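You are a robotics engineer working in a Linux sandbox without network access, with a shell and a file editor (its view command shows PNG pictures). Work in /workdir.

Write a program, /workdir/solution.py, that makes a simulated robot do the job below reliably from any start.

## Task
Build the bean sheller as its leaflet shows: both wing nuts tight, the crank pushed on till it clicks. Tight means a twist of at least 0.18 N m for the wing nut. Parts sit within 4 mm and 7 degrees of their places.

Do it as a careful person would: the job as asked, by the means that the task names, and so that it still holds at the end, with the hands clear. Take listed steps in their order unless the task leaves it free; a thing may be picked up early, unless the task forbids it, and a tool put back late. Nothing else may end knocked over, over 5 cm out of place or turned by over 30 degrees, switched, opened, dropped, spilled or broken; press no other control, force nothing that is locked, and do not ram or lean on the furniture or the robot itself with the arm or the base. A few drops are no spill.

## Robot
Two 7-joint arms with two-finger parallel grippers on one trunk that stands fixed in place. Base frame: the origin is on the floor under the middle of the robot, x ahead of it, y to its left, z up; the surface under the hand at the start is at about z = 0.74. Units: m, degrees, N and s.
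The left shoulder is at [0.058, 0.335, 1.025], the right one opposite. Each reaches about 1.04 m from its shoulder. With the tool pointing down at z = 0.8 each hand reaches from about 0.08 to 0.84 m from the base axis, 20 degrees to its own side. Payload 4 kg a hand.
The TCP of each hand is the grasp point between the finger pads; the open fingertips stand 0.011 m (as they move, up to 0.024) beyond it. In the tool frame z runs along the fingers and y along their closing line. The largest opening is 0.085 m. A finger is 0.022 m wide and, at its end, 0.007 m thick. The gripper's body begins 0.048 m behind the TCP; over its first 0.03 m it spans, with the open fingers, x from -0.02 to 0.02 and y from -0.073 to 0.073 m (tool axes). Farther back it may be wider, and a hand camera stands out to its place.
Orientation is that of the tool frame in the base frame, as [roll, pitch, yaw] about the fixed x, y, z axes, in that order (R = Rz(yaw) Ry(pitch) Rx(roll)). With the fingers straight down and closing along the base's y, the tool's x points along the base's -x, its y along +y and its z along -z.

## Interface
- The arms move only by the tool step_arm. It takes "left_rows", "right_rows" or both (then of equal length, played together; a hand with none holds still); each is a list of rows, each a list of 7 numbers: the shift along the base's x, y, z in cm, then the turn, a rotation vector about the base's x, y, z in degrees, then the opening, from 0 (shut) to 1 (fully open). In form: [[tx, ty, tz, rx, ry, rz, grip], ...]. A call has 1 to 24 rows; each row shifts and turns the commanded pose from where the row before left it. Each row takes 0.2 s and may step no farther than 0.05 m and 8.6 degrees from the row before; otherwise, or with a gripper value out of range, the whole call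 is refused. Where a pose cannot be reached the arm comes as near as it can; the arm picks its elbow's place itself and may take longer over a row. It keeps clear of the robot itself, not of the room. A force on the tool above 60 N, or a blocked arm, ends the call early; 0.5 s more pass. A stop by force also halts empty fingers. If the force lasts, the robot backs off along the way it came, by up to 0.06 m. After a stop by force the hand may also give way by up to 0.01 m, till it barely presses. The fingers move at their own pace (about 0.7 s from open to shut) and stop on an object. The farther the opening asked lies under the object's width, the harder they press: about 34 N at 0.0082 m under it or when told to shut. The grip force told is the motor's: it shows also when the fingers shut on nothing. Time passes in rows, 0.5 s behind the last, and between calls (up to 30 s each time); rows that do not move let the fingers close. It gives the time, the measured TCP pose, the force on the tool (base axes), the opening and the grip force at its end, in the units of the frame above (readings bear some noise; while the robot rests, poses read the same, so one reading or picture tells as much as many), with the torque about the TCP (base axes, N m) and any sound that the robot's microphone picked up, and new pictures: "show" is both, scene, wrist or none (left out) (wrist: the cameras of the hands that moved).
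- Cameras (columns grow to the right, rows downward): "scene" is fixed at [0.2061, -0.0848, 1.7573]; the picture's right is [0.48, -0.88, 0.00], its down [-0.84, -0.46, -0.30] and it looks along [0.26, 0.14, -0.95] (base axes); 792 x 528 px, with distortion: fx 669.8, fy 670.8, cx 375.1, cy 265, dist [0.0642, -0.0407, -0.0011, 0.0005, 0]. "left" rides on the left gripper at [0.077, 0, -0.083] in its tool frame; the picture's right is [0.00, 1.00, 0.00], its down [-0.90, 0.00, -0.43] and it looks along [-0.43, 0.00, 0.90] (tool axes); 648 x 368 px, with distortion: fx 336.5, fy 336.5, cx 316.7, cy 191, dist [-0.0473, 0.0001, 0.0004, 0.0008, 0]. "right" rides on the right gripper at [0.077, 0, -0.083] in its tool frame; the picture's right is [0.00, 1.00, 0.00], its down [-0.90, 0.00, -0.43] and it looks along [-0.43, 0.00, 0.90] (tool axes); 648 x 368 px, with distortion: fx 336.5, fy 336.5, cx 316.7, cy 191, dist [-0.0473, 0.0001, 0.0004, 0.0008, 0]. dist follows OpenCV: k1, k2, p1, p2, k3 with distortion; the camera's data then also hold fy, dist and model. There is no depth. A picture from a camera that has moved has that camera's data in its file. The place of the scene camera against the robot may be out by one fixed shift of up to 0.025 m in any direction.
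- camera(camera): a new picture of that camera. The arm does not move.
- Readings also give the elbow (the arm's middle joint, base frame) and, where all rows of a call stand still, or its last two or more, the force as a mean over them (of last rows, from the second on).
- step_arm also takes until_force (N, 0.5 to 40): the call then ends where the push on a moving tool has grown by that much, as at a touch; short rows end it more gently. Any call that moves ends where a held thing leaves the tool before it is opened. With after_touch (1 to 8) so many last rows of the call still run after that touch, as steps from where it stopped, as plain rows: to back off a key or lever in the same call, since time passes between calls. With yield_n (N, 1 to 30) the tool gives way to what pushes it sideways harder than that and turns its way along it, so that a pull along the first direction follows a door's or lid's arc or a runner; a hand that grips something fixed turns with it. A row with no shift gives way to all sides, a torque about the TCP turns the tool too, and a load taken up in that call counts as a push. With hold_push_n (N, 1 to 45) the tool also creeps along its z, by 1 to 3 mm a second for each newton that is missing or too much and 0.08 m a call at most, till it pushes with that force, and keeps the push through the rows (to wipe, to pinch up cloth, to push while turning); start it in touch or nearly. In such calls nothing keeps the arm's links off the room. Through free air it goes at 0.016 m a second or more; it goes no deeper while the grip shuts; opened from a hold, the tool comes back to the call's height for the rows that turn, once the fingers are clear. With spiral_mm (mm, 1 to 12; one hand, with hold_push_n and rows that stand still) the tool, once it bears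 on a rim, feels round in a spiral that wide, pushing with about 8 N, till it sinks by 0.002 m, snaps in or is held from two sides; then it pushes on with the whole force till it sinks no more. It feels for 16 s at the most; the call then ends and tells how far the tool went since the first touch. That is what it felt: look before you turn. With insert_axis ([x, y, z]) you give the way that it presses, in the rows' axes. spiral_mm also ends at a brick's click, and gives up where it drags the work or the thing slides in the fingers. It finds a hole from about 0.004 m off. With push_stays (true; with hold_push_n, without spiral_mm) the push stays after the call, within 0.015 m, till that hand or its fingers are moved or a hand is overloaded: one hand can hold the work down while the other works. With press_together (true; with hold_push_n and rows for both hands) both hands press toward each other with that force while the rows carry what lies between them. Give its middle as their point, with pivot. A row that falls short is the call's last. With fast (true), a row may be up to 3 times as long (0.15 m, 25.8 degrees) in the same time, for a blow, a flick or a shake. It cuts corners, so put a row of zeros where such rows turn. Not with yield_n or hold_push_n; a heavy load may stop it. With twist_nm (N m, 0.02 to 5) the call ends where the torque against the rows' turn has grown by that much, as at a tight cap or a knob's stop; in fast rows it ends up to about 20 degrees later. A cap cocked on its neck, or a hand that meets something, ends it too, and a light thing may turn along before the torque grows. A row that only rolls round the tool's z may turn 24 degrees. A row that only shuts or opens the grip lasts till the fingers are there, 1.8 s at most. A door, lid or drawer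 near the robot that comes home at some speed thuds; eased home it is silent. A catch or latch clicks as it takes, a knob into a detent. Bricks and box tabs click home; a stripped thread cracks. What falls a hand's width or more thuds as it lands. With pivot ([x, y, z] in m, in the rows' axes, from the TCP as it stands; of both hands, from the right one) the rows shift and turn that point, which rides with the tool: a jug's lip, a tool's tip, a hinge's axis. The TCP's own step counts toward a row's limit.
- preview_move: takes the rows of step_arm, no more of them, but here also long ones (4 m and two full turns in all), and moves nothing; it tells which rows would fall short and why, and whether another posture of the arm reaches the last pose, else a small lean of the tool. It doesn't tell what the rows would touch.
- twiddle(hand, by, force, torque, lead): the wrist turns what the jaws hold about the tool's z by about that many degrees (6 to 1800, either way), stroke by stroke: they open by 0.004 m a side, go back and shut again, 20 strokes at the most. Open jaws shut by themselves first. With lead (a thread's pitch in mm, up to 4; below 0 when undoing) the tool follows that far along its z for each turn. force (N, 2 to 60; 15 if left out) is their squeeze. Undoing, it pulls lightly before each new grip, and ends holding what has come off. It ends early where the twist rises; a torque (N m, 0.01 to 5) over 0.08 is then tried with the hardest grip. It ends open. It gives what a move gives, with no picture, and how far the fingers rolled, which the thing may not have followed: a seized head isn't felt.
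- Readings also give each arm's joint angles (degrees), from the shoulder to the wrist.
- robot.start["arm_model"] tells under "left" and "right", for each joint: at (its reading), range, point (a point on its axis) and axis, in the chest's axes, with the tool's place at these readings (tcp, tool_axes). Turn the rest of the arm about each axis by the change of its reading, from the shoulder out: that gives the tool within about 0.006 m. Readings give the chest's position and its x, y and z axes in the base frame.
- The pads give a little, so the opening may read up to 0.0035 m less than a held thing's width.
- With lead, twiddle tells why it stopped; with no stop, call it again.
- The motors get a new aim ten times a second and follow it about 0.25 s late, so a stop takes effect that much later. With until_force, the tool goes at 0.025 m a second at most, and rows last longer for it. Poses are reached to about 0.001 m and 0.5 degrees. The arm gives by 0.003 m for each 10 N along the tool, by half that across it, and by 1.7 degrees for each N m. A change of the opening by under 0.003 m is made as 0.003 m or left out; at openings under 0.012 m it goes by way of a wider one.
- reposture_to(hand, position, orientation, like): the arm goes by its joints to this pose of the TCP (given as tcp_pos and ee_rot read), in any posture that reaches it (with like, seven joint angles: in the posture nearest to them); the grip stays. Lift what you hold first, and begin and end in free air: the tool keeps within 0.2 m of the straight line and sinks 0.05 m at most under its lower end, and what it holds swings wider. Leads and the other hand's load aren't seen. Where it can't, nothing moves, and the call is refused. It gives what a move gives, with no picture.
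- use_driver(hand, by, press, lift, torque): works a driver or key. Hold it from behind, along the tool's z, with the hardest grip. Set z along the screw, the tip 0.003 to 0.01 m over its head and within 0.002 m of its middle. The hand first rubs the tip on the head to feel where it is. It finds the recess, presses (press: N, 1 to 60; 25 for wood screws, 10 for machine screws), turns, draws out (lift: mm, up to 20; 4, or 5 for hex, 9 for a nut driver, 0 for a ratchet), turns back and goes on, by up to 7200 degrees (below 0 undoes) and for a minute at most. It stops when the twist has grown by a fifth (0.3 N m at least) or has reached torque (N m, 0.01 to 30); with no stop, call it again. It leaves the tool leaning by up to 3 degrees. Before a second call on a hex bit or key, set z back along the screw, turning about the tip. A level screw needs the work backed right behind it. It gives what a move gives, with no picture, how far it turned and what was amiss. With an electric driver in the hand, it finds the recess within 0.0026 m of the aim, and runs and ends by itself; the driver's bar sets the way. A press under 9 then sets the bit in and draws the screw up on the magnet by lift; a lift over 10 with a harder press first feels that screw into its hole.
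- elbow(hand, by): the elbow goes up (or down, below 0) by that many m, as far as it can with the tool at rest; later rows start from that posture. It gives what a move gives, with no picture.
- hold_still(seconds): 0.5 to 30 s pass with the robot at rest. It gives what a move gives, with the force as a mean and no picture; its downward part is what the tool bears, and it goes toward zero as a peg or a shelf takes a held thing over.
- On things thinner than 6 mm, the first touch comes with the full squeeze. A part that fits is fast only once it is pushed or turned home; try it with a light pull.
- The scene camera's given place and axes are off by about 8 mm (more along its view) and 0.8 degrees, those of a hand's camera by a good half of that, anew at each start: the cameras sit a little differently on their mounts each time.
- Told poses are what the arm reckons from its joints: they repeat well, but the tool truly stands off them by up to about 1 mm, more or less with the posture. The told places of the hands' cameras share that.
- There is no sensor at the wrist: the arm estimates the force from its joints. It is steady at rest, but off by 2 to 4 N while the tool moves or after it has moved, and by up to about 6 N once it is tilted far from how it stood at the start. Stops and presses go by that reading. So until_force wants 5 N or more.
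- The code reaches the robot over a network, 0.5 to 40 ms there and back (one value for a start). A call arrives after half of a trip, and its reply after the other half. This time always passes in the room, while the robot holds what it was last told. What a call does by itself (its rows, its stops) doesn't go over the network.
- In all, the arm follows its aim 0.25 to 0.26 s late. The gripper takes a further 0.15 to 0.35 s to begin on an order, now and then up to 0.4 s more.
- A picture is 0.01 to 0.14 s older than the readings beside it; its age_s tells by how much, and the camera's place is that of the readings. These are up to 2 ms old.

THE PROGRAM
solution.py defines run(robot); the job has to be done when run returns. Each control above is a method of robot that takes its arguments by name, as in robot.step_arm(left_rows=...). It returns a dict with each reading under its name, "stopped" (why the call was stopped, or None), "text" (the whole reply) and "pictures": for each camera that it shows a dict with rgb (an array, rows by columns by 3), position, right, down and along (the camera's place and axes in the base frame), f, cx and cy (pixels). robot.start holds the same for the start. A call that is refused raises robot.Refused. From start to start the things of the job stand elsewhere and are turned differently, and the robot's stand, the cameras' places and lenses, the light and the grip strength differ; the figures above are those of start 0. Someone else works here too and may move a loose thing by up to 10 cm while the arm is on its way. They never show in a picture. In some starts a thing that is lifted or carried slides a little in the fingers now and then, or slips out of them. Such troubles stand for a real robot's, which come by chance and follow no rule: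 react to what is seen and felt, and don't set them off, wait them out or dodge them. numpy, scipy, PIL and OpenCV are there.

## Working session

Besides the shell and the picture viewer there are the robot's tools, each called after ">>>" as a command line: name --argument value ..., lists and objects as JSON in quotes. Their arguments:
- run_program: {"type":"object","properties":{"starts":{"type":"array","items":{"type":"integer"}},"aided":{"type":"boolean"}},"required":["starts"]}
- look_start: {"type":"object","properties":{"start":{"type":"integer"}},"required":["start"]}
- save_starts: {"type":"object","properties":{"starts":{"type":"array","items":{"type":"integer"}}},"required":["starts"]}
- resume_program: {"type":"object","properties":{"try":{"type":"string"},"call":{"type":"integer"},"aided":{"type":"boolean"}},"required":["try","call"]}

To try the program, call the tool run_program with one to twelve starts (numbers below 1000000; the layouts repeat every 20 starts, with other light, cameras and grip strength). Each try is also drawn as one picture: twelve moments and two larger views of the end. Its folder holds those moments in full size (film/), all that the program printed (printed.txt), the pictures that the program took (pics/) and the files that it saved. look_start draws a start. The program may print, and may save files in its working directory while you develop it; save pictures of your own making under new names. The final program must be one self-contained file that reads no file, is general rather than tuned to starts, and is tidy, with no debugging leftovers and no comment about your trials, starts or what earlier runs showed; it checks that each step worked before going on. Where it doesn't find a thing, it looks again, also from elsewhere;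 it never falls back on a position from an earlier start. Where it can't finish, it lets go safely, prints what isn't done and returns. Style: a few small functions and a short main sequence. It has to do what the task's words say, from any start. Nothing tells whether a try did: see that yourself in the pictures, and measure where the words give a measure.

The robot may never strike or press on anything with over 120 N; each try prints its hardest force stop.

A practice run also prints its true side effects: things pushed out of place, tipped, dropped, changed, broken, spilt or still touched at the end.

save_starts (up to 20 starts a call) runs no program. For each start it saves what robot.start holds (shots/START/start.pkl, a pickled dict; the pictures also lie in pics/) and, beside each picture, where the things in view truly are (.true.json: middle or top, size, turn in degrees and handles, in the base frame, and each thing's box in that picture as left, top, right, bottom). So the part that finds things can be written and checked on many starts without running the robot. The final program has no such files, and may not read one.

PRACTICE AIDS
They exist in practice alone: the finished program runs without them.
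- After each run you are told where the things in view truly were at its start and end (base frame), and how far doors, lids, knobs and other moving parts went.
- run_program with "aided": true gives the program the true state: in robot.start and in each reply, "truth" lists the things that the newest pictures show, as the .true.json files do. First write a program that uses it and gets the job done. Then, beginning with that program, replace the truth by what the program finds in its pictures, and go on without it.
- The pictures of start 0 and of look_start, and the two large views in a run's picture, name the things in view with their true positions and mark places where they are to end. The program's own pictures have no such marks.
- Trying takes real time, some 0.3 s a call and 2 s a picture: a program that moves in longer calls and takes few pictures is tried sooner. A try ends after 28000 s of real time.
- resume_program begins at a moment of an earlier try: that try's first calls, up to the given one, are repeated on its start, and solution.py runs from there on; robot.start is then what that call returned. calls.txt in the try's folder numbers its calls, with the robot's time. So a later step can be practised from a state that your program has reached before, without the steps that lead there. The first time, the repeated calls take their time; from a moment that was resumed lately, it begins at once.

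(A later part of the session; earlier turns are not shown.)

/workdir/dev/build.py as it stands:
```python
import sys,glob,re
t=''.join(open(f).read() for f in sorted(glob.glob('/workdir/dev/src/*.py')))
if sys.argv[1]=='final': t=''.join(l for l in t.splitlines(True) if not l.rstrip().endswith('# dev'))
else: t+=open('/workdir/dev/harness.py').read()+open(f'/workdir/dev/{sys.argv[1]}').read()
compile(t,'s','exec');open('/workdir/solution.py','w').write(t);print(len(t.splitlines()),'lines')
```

```bash
cd /workdir/dev; ls; nproc; cat dry.py | head -80; tail -5 /tmp/dry13.txt
```

```text
a.txt
b.txt
build.py
c1.py
c2.py
c3.py
c4.py
c5.py
c6.py
c7.py
cache
cal.pkl
cal0.pkl
cal1.pkl
cal13.py
cal13_new.npy
cal13_old.npy
cal13b.py
cal13c.py
cal2.pkl
cam.py
d1.py
d2.py
d3.py
d4.py
d5.py
d6.py
data.py
dead.py
dead.txt
dims.py
dry.py
dry.txt
dry11.txt
e1.py
e10.py
e11.py
e12.py
e13.py
e14.py
e2.py
e3.py
e4.py
e5.py
e6.py
e7.py
e8.py
e9.py
e_c12.py
e_c12b.py
e_c12c.py
ed.py
f1.py
f2.py
f3.py
f4.py
f5.py
f6.py
f7.py
f8.py
fb1.py
fb2.py
fb3.py
fd.py
final_v1.py
final_v2.py
final_v3.py
found__start6.pkl
found_start20.pkl
found_start21.pkl
found_start22.pkl
found_start23.pkl
found_start24.pkl
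found_start25.pkl
found_start27.pkl
found_start28.pkl
found_start29.pkl
found_start30.pkl
found_start31.pkl
found_start32.pkl
found_start33.pkl
found_start34.pkl
found_start35.pkl
found_start36.pkl
found_start37.pkl
found_start38.pkl
found_start39.pkl
g1.py
g189.py
g2.py
g3.py
g4.py
h1.py
harness.py
i1.py
ih1.pkl
ih1.py
k1.py
k2.py
k3.py
k4.py
k5.py
k6.py
k7.py
k8.py
k9.py
k9b.py
leaf.pkl
lf13.py
lf14.py
lib0.py
lint.py
mem.py
mem0.txt
mem2.py
mont.py
n1.py
n166.py
n2.py
n3.py
n4.py
n5.py
off.py
p1.py
p2.py
p_c10a.py
p_c10b.py
p_c10c.py
p_c10d.py
pf.py
prof
q1.py
r1.py
regen.txt
rep.py
rep.sh
s1.py
s157.py
sheet.py
shots.py
solution_dev_e11.py
src
src_c10
src_c10b
src_c11
src_c12a
src_c13a
src_c13b
src_c6
src_c7
src_c8
src_c9
st1.py
st2.py
t1.py
tools.py
u1.py
u2.py
u3.py
v1.py
v2.py
v3.py
w1.py
w2.py
w3.py
w4.py
w5.py
w6.py
w7.py
w8.py
w9.py
x1.py
x2.py
z1.py
zoom.py
2
from tools import *
import sys
src('10','20','30','35','40','50','60','70',g=globals())
def note(*a): pass
def show(T): return np.r_[T[:3,3],np.degrees(rotvec(T[:3,:3]))].round(1)
class Fake:
    class Refused(Exception): pass
    def __init__(s,n):
        s.start=pickle.load(open(f'/workdir/shots/{n}/start.pkl','rb'));s.r=dict(s.start);s.c={};s.q={};s.t=0
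        for a in ('left','right'):
            s.c[a]=Chain(s.start['arm_model'][a],s.start['chest position']);s.c[a].frame=pose();s.q[a]=np.array(s.start[a+'_joint angles']);s.up(a)
    def up(s,a):
        T=s.c[a].forward(s.q[a])[0];s.r=dict(s.r)
        s.r.update({a+'_tcp_pos':T[:3,3]/1000,a+'_ee_rot':Rotation.from_matrix(T[:3,:3]).as_euler('xyz',degrees=True),a+'_joint angles':s.q[a],'stopped':None,'text':''});return s.r
    def step_arm(s,**k):
        a='left' if 'left_rows' in k else 'right';rows=np.array(k[a+'_rows']);T=s.c[a].forward(s.q[a])[0]
        for r in rows:
            T=twisted(T,np.r_[r[:3]*10,np.radians(r[3:6])]);s.q[a]=s.c[a].follow(s.q[a],T,1)
            if s.c[a].slack(s.q[a])<0: print('   LIMIT',a,s.q[a])
        s.t+=0.2*len(rows)+.5
        s.r[a+'_gripper_width']=max(rows[-1,6]*0.085,getattr(s,'w',0)/1000);return s.up(a)
    def reposture_to(s,hand,position,like,orientation):
        q=s.c[hand].follow(np.array(like),pose(np.array(position)*1000,Rotation.from_euler('xyz',orientation,degrees=True).as_matrix()))
        s.m=np.maximum(getattr(s,'m',0),np.abs(q));s.k=getattr(s,'k',0)+1;s.t+=np.abs(q-s.q[hand]).max()/20+.5;s.q[hand]=q;return s.up(hand)
ONLY=[x for x in os.environ.get("ONLY","").split(",") if x]
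RUNS=sorted(glob.glob('/workdir/runs/00[789]_*'))
def one(i):
    run=RUNS[i];n=int(run.split('start')[1])%20;out=[];t00=time.time()
    R=Fake(n);b=Bench(R);b.reading=R.r
    cal=pickle.load(open('cal.pkl','rb'))
    for a in b.arms: a.chain.frame=inv(cal[run,a.name][0])
    b.leaflet=pickle.load(open('leaf.pkl','rb'))[run];K={k.name:k for k in KIT}
    b.parts=[Part(K[f[0]],levelled(K[f[0]],f[1])) for f in pickle.load(open(f'found_{run[-7:]}.pkl','rb'))]
    for a in b.arms: a.park()
    tl=lambda T:int(round(np.degrees(np.arccos(np.clip(-T[2,2],-1,1)))))
    for seat in seats():
        if ONLY and seat.kind.name not in ONLY:
            p=b.loose(seat.kind)[0];p.T,p.seat=seat.T,seat;continue
        for k in range(7):
            t0=time.time()
            try: m=next_move(b,seat,b.loose(seat.kind))
            except Snag as e:
                out.append(f'  FAIL {e}');p=b.loose(seat.kind)[0];p.T,p.seat=seat.T,seat;break
            a=m.arm;err=''
            if not m.end:
                try:
                    a.grip(m.start.opening);a.travel(backed(m.start.tool,HOVER),m.start.reach(a)[1]);a.move(m.start.tool)
                    R.w=m.start.width;a.grip(0);a.load,a.hold=m.part,inv(m.start.tool)@m.start.part;a.move(shifted(a.tool,Z*25));m.part.moved=True
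                    kind=m.part.kind;goals=[(c,T@A) for c,T in spot_goals(b,a.load,kind.rests) for A in kind.alike]+[(c+3,T) for c,T in spot_goals(b,a.load,[a.carried[2,:3]])]
                    e=best_site(a,sites(kind,goals,inv(a.hold),a.width,b.solids(),LIFT,.5),np.inf)[1];top=shifted(e.tool,Z*35);a.travel(top,a.reach([top,e.tool])[1]);a.move(e.tool);m.part.T=e.part
                except (Snag,TypeError) as x: err='SNAG '+str(x)
                a.load=None;R.w=0;a.grip(m.start.opening);a.move(backed(a.tool,HOVER));H=inv(m.start.part)@m.start.tool
                out.append(f"  ROUGH {m.part.kind.name} {a.name[0]} cost {m.cost:.1f} room {m.start.room} w {m.start.width:.1f} lean {tl(m.start.tool)} z {m.start.tool[:3,2].round(2)} tip {backed(H,-tip_reach(m.start.width))[:3,3].round()} to {m.part.centre.round()} up {m.part.T[2,:3].round(1)} {time.time()-t0:.1f}s {err}");continue
            try:
                a.grip(m.start.opening);a.travel(backed(m.start.tool,HOVER),m.start.reach(a)[1]);a.move(m.start.tool)
                R.w=m.start.width;a.grip(0);a.load,a.hold=m.part,inv(m.start.tool)@m.start.part;a.move(shifted(a.tool,Z*25))
                G=seat.T@inv(seat.T)@m.end.tool
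                top=shifted(m.end.tool,(seat.way[0]+seat.out*20-Z*seat.height(m.end.part)) if m.seat else Z*30)
                j=a.reach([top,m.end.tool])[1];a.travel(top,m.end.reach(a)[1] if j is None else j);a.move(m.end.tool)
            except Snag as e: err='SNAG '+str(e)
            a.load=None;R.w=0;m.part.T,m.part.seat=m.end.part,m.seat
            if m.seat: m.part.T=shifted(m.end.part,-Z*(seat.height(m.end.part)+6.5*(seat.kind is NUT)))
            a.grip(m.end.opening)
            if not err: a.move(backed(a.tool,HOVER))
            H=inv(m.start.part)@m.start.tool
            out.append(f"  {seat.kind.name:14s}{a.name[0]} cost {m.cost:4.1f} ({m.start.room[0]:.1f} {m.end.room[0]:.1f}) w {m.start.width} open {m.start.opening} {m.end.opening} lean {tl(m.start.tool)} {tl(m.end.tool)} tip {backed(H,-tip_reach(m.start.width))[:3,3].round()} "+(f"fall {seat.height(m.end.part):.0f}" if m.seat else f"spot {m.end.part[:2,3].round()}")+f" {time.time()-t0:.1f}s {err}")
            if m.seat: break
            if k==6: out.append('  FAIL loop');m.part.T,m.part.seat=seat.T,seat
    return '\n'.join([f'{run[-7:]} sim {R.t:.0f} cpu {time.time()-t00:.0f} swings {R.k} max {R.m.round()}']+out)
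if __name__=='__main__':
    from multiprocessing import Pool
    cv2.setNumThreads(1)
    with Pool(2) as p:
        for t in p.imap(one,[int(a) for a in sys.argv[1:]]): print(t,flush=True)
  wing nut      l cost 12.1 (2.2 1.2) w 35.3 open 51.3 51.3 lean 45 45 tip [-0. -0.  8.] spot [-160.   90.] 4.3s 
  wing nut      r cost  1.6 (0.0 0.0) w 35.3 open 51.3 51.3 lean 0 0 tip [-0. -0.  6.] fall 0 1.1s 
  gear guard    l cost  0.9 (0.0 0.0) w 44 open 60 60 lean 0 0 tip [-0. -2. 84.] fall 0 0.6s 
  crank         l cost 13.6 (0.6 0.6) w 6 open 22 22 lean 15 15 tip [-24. -19.  -3.] spot [-168.  -24.] 6.5s 
  crank         r cost 10.3 (0.0 2.3) w 6 open 22 22 lean 22 33 tip [-23. -19.  -1.] fall 0 5.1s 
```

```bash
cd /workdir/dev; diff -ru src_c13b src; wc -l src/*
```

```text
diff -ru src_c13b/35_find.py src/35_find.py
--- src_c13b/35_find.py	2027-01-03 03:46:55.231523393 +0000
+++ src/35_find.py	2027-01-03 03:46:55.269160590 +0000
@@ -184,12 +184,16 @@
 
 def find_leaflet(views):
     """The leaflet's pose and the share of its edges that the views bear out."""
-    search, fits = Search(LEAFLET, views, [(BASE, pose())]), []
+    def best_fit(starts):
+        return max((fit(SHEET, T, views, prior=spread((10, 10, 0.3), (0.1, 1, 5))) for T in starts), key=lambda result: result[1])
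+
+    search, peaks = Search(LEAFLET, views, [(BASE, pose())]), []
     trials = [pose((170, 20, TABLE), turn(Z, yaw)) for yaw in range(-14, 15, 2)]
     shifts = grid(np.arange(-120, 121, 4), np.arange(-51, 52, 3), [0])[:, (1, 0, 2)]
     scores = np.array([search.evidence(T, range(len(views)), shifts, 150, 1.5)[0].T @ (1, 0.2) for T in trials])
     for _ in range(8):
         k, i = np.unravel_index(scores.argmax(), scores.shape)
-        fits.append(fit(SHEET, shifted(trials[k], shifts[i]), views, prior=spread((10, 10, 0.3), (0.1, 1, 5))))
+        peaks.append(shifted(trials[k], shifts[i]))
         scores[:, np.abs(shifts[:, 1] - shifts[i, 1]) < 9] = -np.inf
-    return max(fits, key=lambda result: result[1])
+    rough = best_fit(shifted(T, X * x) for T in peaks for x in (0, -8))[0]
+    return best_fit(shifted(rough, by) for by in grid((-8, -4, 0), (-5, 0, 5), [0]))
diff -ru src_c13b/60_bench.py src/60_bench.py
--- src_c13b/60_bench.py	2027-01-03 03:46:55.232140538 +0000
+++ src/60_bench.py	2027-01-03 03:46:55.271141906 +0000
@@ -112,14 +112,14 @@
         leaflet, share = find_leaflet(views)
         note("leaflet", leaflet[:3, 3], share)  # dev
         self.leaflet = leaflet if share > 0.3 else self.leaflet
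-        self.search(views, False)
+        self.search(views, False, SEEN)
 
-    def search(self, views, anyhow):
+    def search(self, views, anyhow, least):
         """Looks for the missing parts in the views: on bare wood first, then also on the base and the leaflet's foot."""
         for masked in ([(SHEET, self.leaflet), (BASE, pose())], [(PRINT, self.leaflet)]):
             for kind in self.missing():
                 sightings = [Search(look, views, masked + self.things()).find(anyhow) for look in LOOKS[kind]]
-                if (best := max(sightings, key=lambda sighting: sighting.agreement)).agreement > SEEN:
+                if (best := max(sightings, key=lambda sighting: sighting.agreement)).agreement > least:
                     self.parts.append(Part(kind, levelled(kind, best.T)))
                     note("found", kind.name, show(self.parts[-1].T), best.agreement, wrong(self.parts[-1], best.T))  # dev
 
@@ -160,13 +160,12 @@
             part.studied = part.moved = False
 
     def review(self, views):
-        """Forgets the loose parts that the views no longer show in their places, and looks for all that are missing."""
+        """Forgets the loose parts that the views no longer show in their places."""
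         for part in self.loose():
             showing = [view for view in views if view.shows(part.kind.shape, part.T, self.things(part))]
             if showing and self.check(part, part.T, showing).agreement < SEEN:
                 note("gone", part.kind.name)  # dev
                 self.parts.remove(part)
-        self.search(views, True)
 
     def follow_base(self, views):
         """Keeps the bench's frame on the base, in case that has been pushed."""
@@ -187,9 +186,10 @@
         if views := self.views(near, BASE_VIEWS[:2]):
             self.follow_base(views)
         x, y = np.clip(point[0], -170, 150), abs(point[1])
-        rounds = [[(near, [((x, y, 0), 300, yaw, lean) for yaw, lean in ((0, 10), (-50, -5), (50, -5))])],
-                  [(arm, BASE_VIEWS + SIDE_VIEWS) for arm in (near, near.other)]]
-        for looks in rounds:
-            self.review([view for arm, spots in looks for view in self.views(arm, spots)])
-            if not self.missing():
-                return
+        views = self.views(near, [((x, y, 0), 300, yaw, lean) for yaw, lean in ((0, 10), (-50, -5), (50, -5))])
+        self.review(views)
+        self.search(views, True, PLAINLY_SEEN)
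+        if self.missing():
+            views += [view for arm in (near, near.other) for view in self.views(arm, BASE_VIEWS + SIDE_VIEWS)]
+            self.review(views)
+            self.search(views, True, SEEN)
diff -ru src_c13b/70_plan.py src/70_plan.py
--- src_c13b/70_plan.py	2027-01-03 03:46:55.231948445 +0000
+++ src/70_plan.py	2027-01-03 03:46:55.272917387 +0000
@@ -7,6 +7,8 @@
 SPARES = {16: 0, 9: 1.5, 5: 3.5}
 HOVER = 70
 LIFT = np.outer((0, 15, 40), Z)
+SPOTS = grid(range(-160, 81, 15), range(-345, 346, 15), [0])
+SPOT_COSTS = np.abs(SPOTS[:, 1]) / 150 + np.abs(SPOTS[:, 0] + 40) / 40 - 1.5
 Move = namedtuple("Move", "cost arm part start end seat")
 
 
@@ -200,18 +202,19 @@
 
 
 def spot_goals(bench, part, ups):
-    """Poses on free spots of the mat, with one of these directions of the part up: a few for each way round."""
+    """Poses on free spots of the mat, rather away from the table's edge, with one of these directions up: a few for each way round and side."""
     kind, goals = part.kind, []
-    room, spots = room_on_mat([(BASE, pose()), (STANDS, pose()), *bench.things(part)]), grid(range(-160, 81, 15), range(-345, 346, 15), [0])
+    room = room_on_mat([(BASE, pose()), (STANDS, pose()), *bench.things(part)])
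     for R in (turn(Z, yaw) @ upright(up) for up in ups for yaw in np.arange(0, kind.period(up), 45)):
-        points = (spots[:, None] + apply(resting(kind, R, 0 * X, MAT), kind.shape.probes[::5]))[..., :2]
+        points = (SPOTS[:, None] + apply(resting(kind, R, 0 * X, MAT), kind.shape.probes[::5]))[..., :2]
         x, y = np.int32(points - (MAT_X[0], MAT_Y[0])).transpose(2, 0, 1)
         gaps = np.where(mat_depth(points).min(2) > 8, room[y % room.shape[0], x % room.shape[1]], 0).min(1)
-        costs = np.where(gaps > 12, np.maximum(0, 60 - gaps) / 12 + np.abs(spots[:, 1]) / 150, np.inf)
-        for _ in range(4):
-            if np.isfinite(cost := costs.min()):
-                goals.append((cost, resting(kind, R, spot := spots[costs.argmin()], MAT)))
-                costs[np.linalg.norm(spots - spot, axis=1) < 80] = np.inf
+        for side in BOTH:
+            costs = np.where((gaps > 12) & (side * SPOTS[:, 1] >= 0), np.maximum(0, 60 - gaps) / 12 + SPOT_COSTS, np.inf)
+            for _ in range(3):
+                if np.isfinite(cost := costs.min()):
+                    goals.append((cost, resting(kind, R, spot := SPOTS[costs.argmin()], MAT)))
+                    costs[np.linalg.norm(SPOTS - spot, axis=1) < 80] = np.inf
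     return goals
 
 
   197 src/10_geom.py
   156 src/20_models.py
   253 src/30_view.py
   199 src/35_find.py
    89 src/40_kin.py
   277 src/50_arm.py
   195 src/60_bench.py
   259 src/70_plan.py
   448 src/80_steps.py
  2073 total
```

```bash
cd /workdir/dev; python3 build.py final; python3 lint.py; awk 'length>150' ../solution.py; (time python3 dry.py $(seq 0 19) > /tmp/dry14.txt 2>&1) > /tmp/dry14.time 2>&1 &
sleep 1; cat src/80_steps.py
```

```text
2044 lines
unused global run


# ---------------------------------------------------------------- handling parts

IN_HAND = spread((1, 0.5, 0.8), (1, 3, 1))
ON_BASE = spread((1, 1, 0.7), 0.2)
SEATED = spread((0.7, 0.7, 0.1), (0.2, 0.2, 1))
SLIDES = grid(np.arange(-10, 10.5), [0], np.arange(-8, 30.5))
PITCH, TIGHT = 1, 0.42
HANGING = pose((0, -86.5, 87), turn(Y, -90))
TAPS = sorted(grid((0, 1, -1), (0, 1, -1, 2, -2), [0]), key=np.linalg.norm)
PLAY = grid(np.arange(-1.5, 2), np.arange(-1.5, 2), [0])


def look_at_load(bench, arm):
    """A view in which the hold on the load has been measured afresh."""
    view, shape, pinch = arm.look(), arm.load.kind.held, Z * 12
    tool, view.tool = view.tool, pose()
    swings = sorted(np.arange(-8, 9) * np.clip(90 / shape.radius, 1.5, 3), key=abs)
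    trials = [pose(pinch, turn(Y, swing)) @ pose(-pinch) @ arm.hold for swing in swings]
    trials += [arm.hold @ pose(R=turn(Z, a)) for a in range(-24, 25, 6) if arm.load.kind is NUT]
    others = [(other, inv(tool) @ T) for other, T in bench.fixtures() if clearance(hand_at(tool, arm.width), [(other, T)], 25) < 25]
    downhill = SLIDES @ upright(unit(-tool[2, :3] * (1, 0, 1)))
    hold, seen = locate(shape, trials, downhill, [view], others, IN_HAND, apply(inv(arm.hold), pinch))
    note("in hand", show(pose(Z * -12) @ hold @ inv(arm.hold) @ pose(Z * 12)), seen, arm.width, wrong(arm.load, tool @ hold, tool))  # dev
    if seen < 0.18:
        raise Snag(f"the {arm.load.kind.name} does not sit in the fingers as it should")
    arm.hold, view.tool = hold, tool
    return view


def skimming(arm, tool, site):
    """The tool pose, at the height found by touch at which the shutting fingers just clear the table."""
    arm.step(shifted(tool, -Z * 7), 1, until_force=5)
    arm.relax()
    rise = 0.8 + (tip_reach(site.opening) - tip_reach(site.width)) * tool[2, 2]
    note("skim", arm.tool[2, 3] + rise - tool[2, 3], arm.force)  # dev
    return shifted(tool, Z * (arm.tool[2, 3] + rise - tool[2, 3]))


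def sighted(bench, move):
    """The part's pose as the hovering hand sees it; at the seat, where others crowd it, as it has just been inspected."""
    site = move.start
    _, T, agreement = bench.check(move.part, site.part, [move.arm.look()])
    note("before grasp", T is not None and show(pose(-site.part[:3, 3]) @ T @ inv(site.part) @ pose(site.part[:3, 3])), agreement, wrong(move.part, T))  # dev
    if agreement >= SEEN and apart(T @ inv(site.part) @ site.tool, site.tool)[0] <= 5:
        return T
    if move.seat and move.seat.in_line(site.part):
        return site.part
    raise Snag(f"the {move.part.kind.name} is not where it was")


def squeeze(move, tool):
    """Shuts the fingers on the part. A nut that gets caught by its hub instead of its wings is kept, so as to be put aside."""
    arm, part, width = move.arm, move.part, move.start.width
    arm.grip(width - 9 if move.end else 0)
    note("gripped", arm.width, arm.read("grip_force"), arm.force, show(inv(tool) @ arm.tool))  # dev
    held = as_planned = arm.pinching and (not move.end or abs(arm.width - width + 0.5) <= min(3.5, width / 2))
    if not held and lying_nut(part.kind, part.T) and width < 30:
        arm.grip(0)
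        held = arm.pinching
    if held:
        arm.load, arm.hold = part, shifted(inv(tool) @ part.T, (inv(arm.tool) @ tool)[:3, 3] * (1, 0, 1))
    if not as_planned:
        raise Snag(f"the {part.kind.name} is not between the fingers as planned")


def take(bench, move):
    """Grips the part."""
    arm, part, site = move.arm, move.part, move.start
    arm.grip(site.opening)
    arm.travel(backed(site.tool, HOVER), site.reach(arm)[1])
    T = part.T = sighted(bench, move)
    tool = T @ inv(site.part) @ site.tool
    arm.move(backed(tool, 35))
    if move.end and lying_nut(part.kind, T) and site.width > 30 and abs(site.tool[2, 1]) < 0.05:
        tool = shifted(site.tool, (tool - site.tool)[:3, 3] * (1, 1, 0))
        arm.move(shifted(tool, Z * 3), 3, until_force=7)
        tool = skimming(arm, tool, site)
    else:
        arm.move(tool, 3, until_force=7)
    arm.settle(tool)
    squeeze(move, tool)


def lift(arm, seat):
    """Frees the load: back along the way into the seat if it is on that way, else straight up."""
    if not seat.in_line(arm.carried):
        return arm.move(shifted(arm.tool, Z * 25), 5)
    length = seat.way[0] @ seat.out
    for by in (seat.out * max(0, length - seat.height(arm.carried)), seat.way[0] + seat.out * (20 - length)):
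        arm.move(shifted(arm.tool, by), 4, until_force=15)


def seat_as_seen(bench, arm, seat):
    """The correction that takes the seat's drawn place to where this arm finds it now."""
    view = look_at_load(bench, arm)
    load = [(arm.load.kind.shape, view.tool @ arm.hold)]
    fix = fit(BASE, pose(), [view], bench.things() + load, prior=ON_BASE, pivot=seat.T[:3, 3])[0]
    note("base seen", show(inv(seat.T) @ fix @ seat.T))  # dev
    if seat.mate:
        mate = seat.mate.part
        T = fit(mate.kind.shape, fix @ mate.T, [view], [(BASE, fix), *bench.things(mate), *load], (4, 3, 3, 2, 2, 2), SEATED)[0]
        note("mate seen", show(inv(mate.T) @ inv(fix) @ T))  # dev
        fix = T @ inv(mate.T)
    return fix


def approach(move):
    """Where the load has to pass on its way in, measured from where it is let go; it waits at the first of these."""
    way = move.seat.way - move.seat.out * move.seat.height(move.end.part)
    return [way[0] + move.seat.out * 20, *way[:-1], way[-1] + move.seat.out * 8, way[-1] + move.seat.out * 3]


def bring(arm, site, by):
    """Carries the load to where it waits, that far from its place at the site."""
    hover = shifted(site.part, by) @ inv(arm.hold)
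    joints = arm.reach([hover, site.part @ inv(arm.hold)])[1]
    arm.travel(hover, site.reach(arm)[1] if joints is None else joints)


def line_up(bench, move):
    """Takes the load on to the mouth of its seat and gives its goal there."""
    arm, goal = move.arm, seat_as_seen(bench, move.arm, move.seat) @ move.end.part
    for by in approach(move)[1:]:
        arm.move(shifted(goal, by) @ inv(arm.hold), 4, until_force=8)
    arm.settle(shifted(goal, by) @ inv(arm.hold))
    return goal


def hold_down(arm):
    """Presses on the top plate with the shut fingertips and keeps up the push."""
    tool = pose((0, 15, PLATE_TOP), turn(X, -15) @ turn(Z, -90) @ DOWN) @ pose(-Z * tip_reach(4))
    arm.grip(4)
    arm.travel(backed(tool, 30), arm.reach([backed(tool, 30), tool])[1], alone=False)
    arm.move(backed(tool, 7))
    arm.play([np.zeros(6)] * 10, hold_push_n=35, push_stays=True)
    if arm.force[2] < 20:
        raise Snag("the sheller is not held down")


def shortfall(arm, seat, goal):
    return (arm.carried[:3, 3] - goal[:3, 3]) @ seat.out


def sink(arm, seat, goal):
    """Eases the load toward its goal, and lightly onto its seat, till it is there or bears on something; tells how far it is short."""
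    beyond = 1.5 * (seat.height(goal) < 2) + 0.3 * (seat.push - 6)
    arm.carry(shifted(goal, -seat.out * beyond), 2, until_force=seat.push)
    note("sink", show(inv(goal) @ arm.carried), arm.force)  # dev
    return shortfall(arm, seat, goal)


def feel_round(arm, seat, goal):
    """Lets the load find its way in from where it bears on a rim; gives the goal in line with that."""
    arm.look()  # dev
    arm.play([np.zeros(6)] * 2, hold_push_n=8, spiral_mm=4, insert_axis=(arm.chain.frame[:3, :3].T @ -seat.out).tolist())
    note("spiral", show(inv(goal) @ arm.carried), arm.force)  # dev
    return pose(arm.carried[:3, 3] - seat.out * shortfall(arm, seat, goal), goal[:3, :3])


def tap_round(arm, seat, goal):
    """Tries the load beside the rim that it bears on, without dragging it; gives the goal in line with the way in."""
    short = shortfall(arm, seat, goal)
    for by in TAPS:
        arm.carry(shifted(arm.carried, seat.out * 4), 2)
        arm.settle(shifted(goal, by + seat.out * (short + 4)) @ inv(arm.hold))
        arm.carry(shifted(goal, by + seat.out * (short - 4)), 2, until_force=seat.push)
        note("tap", by, show(inv(goal) @ arm.carried), arm.force)  # dev
        if shortfall(arm, seat, goal) < short - 3:
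            return shifted(goal, by)
    raise Snag(f"the {seat.kind.name} finds no way in")


def insert(arm, seat, goal):
    """Lowers the load to its goal; tells whether it got there."""
    for _ in range(3):
        if (short := sink(arm, seat, goal)) < 7 and len(seat.nudges):
            for nudge in seat.nudges:
                arm.carry(shifted(goal, nudge + seat.out * (max(0, shortfall(arm, seat, goal)) - 1.5)), 1, until_force=10)
                note("nudge", show(inv(goal) @ arm.carried), arm.force)  # dev
            short = sink(arm, seat, shifted(goal, seat.nudges[-1]))
        if short < seat.slack:
            return True
        goal = (tap_round if seat.kind is GUARD else feel_round)(arm, seat, goal)
    return sink(arm, seat, goal) < seat.slack


def push_on(arm, seat, goal):
    """Pushes the crank along its shaft, harder step by step, until it clicks; then draws the roller back to its place."""
    for wanted in range(10, 56, 3):
        if arm.clicked:
            arm.relax()
            return arm.settle(shifted(arm.tool, seat.out * (seat.height(HANGING) - shortfall(arm, seat, goal))))
        arm.shove(-seat.out * np.clip(0.5 * (wanted - arm.force @ seat.out), 0.5, 3))
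        note("push", wanted, arm.clicked, show(inv(goal) @ arm.carried), arm.force, arm.other.force)  # dev
    raise Snag("the crank does not click")


def let_go(arm, opening):
    arm.relax()
    arm.load.T, arm.load = arm.carried, None
    arm.grip(opening)
    arm.move(backed(arm.tool, 25), 5)
    arm.move(backed(arm.tool, HOVER - 25))


def set_down(arm, site):
    part = arm.load
    bring(arm, site, Z * 35)
    arm.carry(shifted(site.part, -Z * 3), 2, until_force=5)
    note("set down", show(inv(site.part) @ arm.carried), arm.force)  # dev
    let_go(arm, site.opening)
    part.T, part.studied = site.part, False


def press_home(arm, top):
    """Presses down on the point with the shut fingertips."""
    tool = pose(top + Z * tip_reach(4), upright(-arm.tool[:3, 2]) @ arm.tool[:3, :3])
    arm.grip(4)
    arm.move(backed(tool, 14))
    arm.play([np.zeros(6)] * 12, hold_push_n=26)
    note("pressed", show(inv(tool) @ arm.tool), arm.force)  # dev
    arm.move(backed(tool, 45))
    arm.grip(WIDEST)


def put_in(bench, move):
    """Takes the load into its seat and lets go of it."""
    arm, seat = move.arm, move.seat
    bring(arm, move.end, approach(move)[0])
    if seat.kind is CRANK:
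        hold_down(arm.other)
    arm.clicked = False
    if not insert(arm, seat, goal := line_up(bench, move)):
        lift(arm, seat)
        if not insert(arm, seat, goal := line_up(bench, move)):
            raise Snag(f"the {seat.kind.name} does not go in")
    if seat.kind is CRANK:
        push_on(arm, seat, goal)
    note("let go", show(inv(goal) @ arm.carried), arm.force)  # dev
    let_go(arm, move.end.opening)
    if seat.kind is BUFFER:
        press_home(arm, goal[:3, 3] + Z * (seat.T[2, 3] + BUFFER.shape.high[2] - goal[2, 3]))


def upsets(seat, T):
    """T, and the poses near it in which a part may have come to rest at its seat."""
    kind, centre = seat.kind, apply(T, seat.kind.shape.centre)
    if kind is NUT:
        return [shifted(T, Z * z) @ pose(R=turn(Z, a)) for z in (0, -3, -6, 3, 6) for a in sorted(range(-90, 90, 10), key=abs)]
    if kind is CRANK:
        return [T @ pose(R=turn(Y, a)) for a in sorted(range(-90, 91, 4), key=abs)]
    tilts = [pose(centre + Z * 2.6, turn(X, s * 3)) @ pose(-centre) @ T for s in BOTH if kind.shape.radius > 50]
    return [shifted(T, Z * z) for z in range(0, kind.fall + 12, 2)] + tilts


def inspect(bench, arm, part, seat, yaws):
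    """The pose in which views from these sides show the part at its seat, or None."""
    shape, others, centre = part.kind.shape, bench.fixtures(part), part.centre
    side, views = np.sign(round(centre[1] / 30) or arm.side), [arm.look()]
    for yaw in yaws:
        with suppress(Snag):
            views.append(arm.look_at(centre, 130 + 1.5 * shape.radius, -yaw * side, -20))
    for view in views:
        view.tool = inv(fit(BASE, pose(), [view], [*others[1:], (shape, part.T)], prior=ON_BASE, pivot=centre)[0]) @ view.tool
    T, seen = locate(shape, upsets(seat, part.T), PLAY, views, others, spread((0.8, 0.8, 2), 2), shape.centre, 0.003)
    note("seated", show(pose(-centre) @ T @ inv(part.T) @ pose(centre)), seen, np.max(apply(T - part.T, shape.corners) @ seat.out), wrong(part, T))  # dev
    return T if seen > 0.22 else None


def confirm(bench, arm, part, seat, expected):
    """Finds out whether a part that has left the hand sits in its seat; if not, it counts as loose wherever it is seen."""
    part.seat = seat.part = None
    for yaws in ((60,), (25, 95)):
        part.T = expected
        if (T := inspect(bench, arm, part, seat, yaws)) is not None:
            if np.max(apply(T - expected, part.kind.shape.corners) @ seat.out) > seat.slack + part.kind.fall:
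                part.T, part.studied = T, True
            else:
                part.seat, seat.part = seat, part
                part.T = pose(np.r_[expected[:2, 3], T[2, 3]], upright(T[:3, 2]) @ T[:3, :3]) if part.kind is NUT else expected
            return
        bench.parts.remove(part)
        bench.look_around(part.centre)
        if part.kind not in bench.missing():
            return
        bench.parts.append(part)
    bench.parts.remove(part)


def best_posture(bench, tools):
    """Of these tool poses, the one that an arm can come down on best: that arm, the pose and the joint angles above it."""
    options = [(arm, tool, *arm.reach([backed(tool, 30), tool])) for arm in bench.arms for tool in tools]
    arm, tool, _, joints = min(options, key=lambda o: o[2] + (0 if o[3] is None else np.abs(o[3][6]) / 30))
    if joints is None:
        raise Snag("neither arm can reach the place")
    return arm, tool, joints


def comes_tight(arm):
    """Whether the twist on the nut rises and holds up as it is turned on by small steps."""
    twists = []
    while len(twists) < 5 or (len(twists) < 16 and np.mean(twists[-4:]) > TIGHT / 3):
        arm.roll(3, 3)
        twists.append(arm.twist)
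        note("twist", arm.twist, arm.width)  # dev
        if len(twists) > 1 and min(twists[-2:]) > TIGHT:
            return True
    return False


def screw_down(arm, nut, halfway):
    """Turns the nut down its stud by half turns of the wings until it is tight; halfway is the tool's pose in the middle of each."""
    tool = halfway @ pose(R=turn(Z, -90))
    arm.roll(-90, 22.5)
    for _ in range(24):
        arm.move(tool, 5, until_force=8)
        arm.settle(tool)
        arm.grip(0)
        note("wings", arm.width, arm.force, tool[2, 3] - tip_reach(3))  # dev
        if not 2 < arm.width < 7:
            raise Snag("the wings are not between the fingers")
        turned = 0
        while turned < 175 and arm.roll(180 - turned, 10, PITCH / 2 * (1 - turned / 180), twist_nm=TIGHT):
            tight, turned = comes_tight(arm), apart(tool, arm.tool)[1]
            note("stopped", tight, turned, show(arm.tool), wrong(nut, nut.T))  # dev
            if tight:
                nut.T = pose(np.r_[nut.T[:2, 3], PLATE_TOP], arm.tool[:3, :3] @ DOWN)
                return
        arm.grip(46)
        arm.roll(-180, 22.5)
        tool = backed(tool, -PITCH / 2 * (tool[2, 3] - tip_reach(3) > PLATE_TOP + 11.2))
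    raise Snag("the wing nut does not come tight")


def tighten(bench, seat):
    """Screws the nut tight and looks at it; tells whether it is down on the plate."""
    nut, tight = seat.part, False
    arm, halfway, joints = best_posture(bench, [nut.T @ pose(Z * (11.2 + tip_reach(3)), turn(Z, 90 * s) @ DOWN) for s in BOTH])
    arm.grip(46)
    arm.travel(backed(halfway, 30), joints)
    with suppress(Snag):
        screw_down(arm, nut, halfway)
        tight = True
    arm.grip(46)
    arm.move(backed(arm.tool, HOVER))
    confirm(bench, arm, nut, seat, nut.T)
    return tight and seat.part and nut.T[2, 3] < PLATE_TOP + 3


def put_aside(bench, arm):
    """Sets the load down on a free spot, however it is held."""
    kind = arm.load.kind
    goals = [(cost, T @ A) for cost, T in spot_goals(bench, arm.load, kind.rests) for A in kind.alike]
    goals += [(cost + 3 + z, shifted(T, Z * z)) for cost, T in spot_goals(bench, arm.load, [arm.carried[2, :3]]) for z in (0, 4, 10)]
    for width in (arm.width, min(arm.width + 14, WIDEST)):
        if best := best_site(arm, sites(kind, goals, inv(arm.hold), width, bench.solids(), LIFT, 0.5), np.inf):
            return set_down(arm, best[1])
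    raise Snag(f"there is no room to put the {kind.name} down")


def free_hand(bench, move, seat):
    """Leaves the hand empty and clear after a snag; tells whether the part has been set down in good order."""
    arm = move.arm
    arm.look()  # dev
    arm.snags.append((move.end if arm.load and move.end else move.start).tool)
    with suppress(Snag):
        arm.relax()
        if arm.load and arm.pinching:
            lift(arm, seat)
            with suppress(Snag):
                look_at_load(bench, arm)
            put_aside(bench, arm)
            return True
    with suppress(Snag):
        if arm.load and arm.pinching:
            arm.step(shifted(arm.tool, Z * (TABLE - arm.tool[2, 3])), 5, until_force=6)
    if arm.load:
        arm.load.T, arm.load = arm.carried, None
    arm.grip(max(arm.opening, min(move.start.opening, arm.width + 16)))
    if clearance(arm.body(arm.tool), bench.solids(), 14) < 14:
        arm.step(backed(arm.tool, 25), 5)
    return False


def attempt(bench, seat):
    """Makes one move toward filling the seat, and brings what is known up to date whatever comes of it."""
    if not (move := next_move(bench, seat, bench.candidates(seat.kind))):
        print(f"The {seat.kind.name} needs another look: there is no way to take it as it seems to lie.")
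        return bench.start_afresh(seat.kind)
    arm, part = move.arm, move.part
    note("move", seat.kind.name, arm.name, round(move.cost, 1), show(move.start.tool), move.end and show(move.end.tool), bool(move.seat), part.kind.name, move.start.width)  # dev
    try:
        take(bench, move)
        lift(arm, seat)
        if not move.end:
            part.moved = True
            return put_aside(bench, arm)
        look_at_load(bench, arm)
        if not move.seat:
            return set_down(arm, move.end)
        put_in(bench, move)
    except Snag as snag:
        note("SNAG", snag)  # dev
        print(f"The {part.kind.name} needs another try: {snag}.")
        part.studied, held = False, arm.load
        if free_hand(bench, move, seat):
            return
        if not (move.seat and seat.in_line(part.T)):
            bench.parts = [other for other in bench.parts if other is not held]
            return bench.look_around(part.centre)
    confirm(bench, arm, part, seat, HANGING if seat.kind is CRANK else shifted(move.end.part, -Z * seat.height(move.end.part)))


def fill(bench, seat):
    """Fits a part into the seat for good."""
    for arm in bench.arms:
        arm.snags = []
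    for _ in range(30):
        if not seat.part:
            attempt(bench, seat)
        if seat.part and (seat.kind is not NUT or tighten(bench, seat)):
            return
    raise Snag(f"the {seat.kind.name} could not be fitted")


def stand_clear(bench):
    """Sets down what the hands may still hold and takes them away."""
    for arm in sorted(bench.arms, key=lambda arm: not arm.load):
        with suppress(Snag):
            if arm.load:
                put_aside(bench, arm)
            arm.park()
            arm.grip(WIDEST)


def run(robot):
    bench, todo = Bench(robot), seats()
    try:
        bench.survey()
        while todo:
            fill(bench, todo[0])
            todo.pop(0)
        print("The bean sheller is built: both wing nuts are tight and the crank has clicked on.")
    except (Snag, robot.Refused) as snag:
        print(f"Stopped, because {snag}. Not done: {', '.join(seat.kind.name for seat in todo)}.")
    stand_clear(bench)
```

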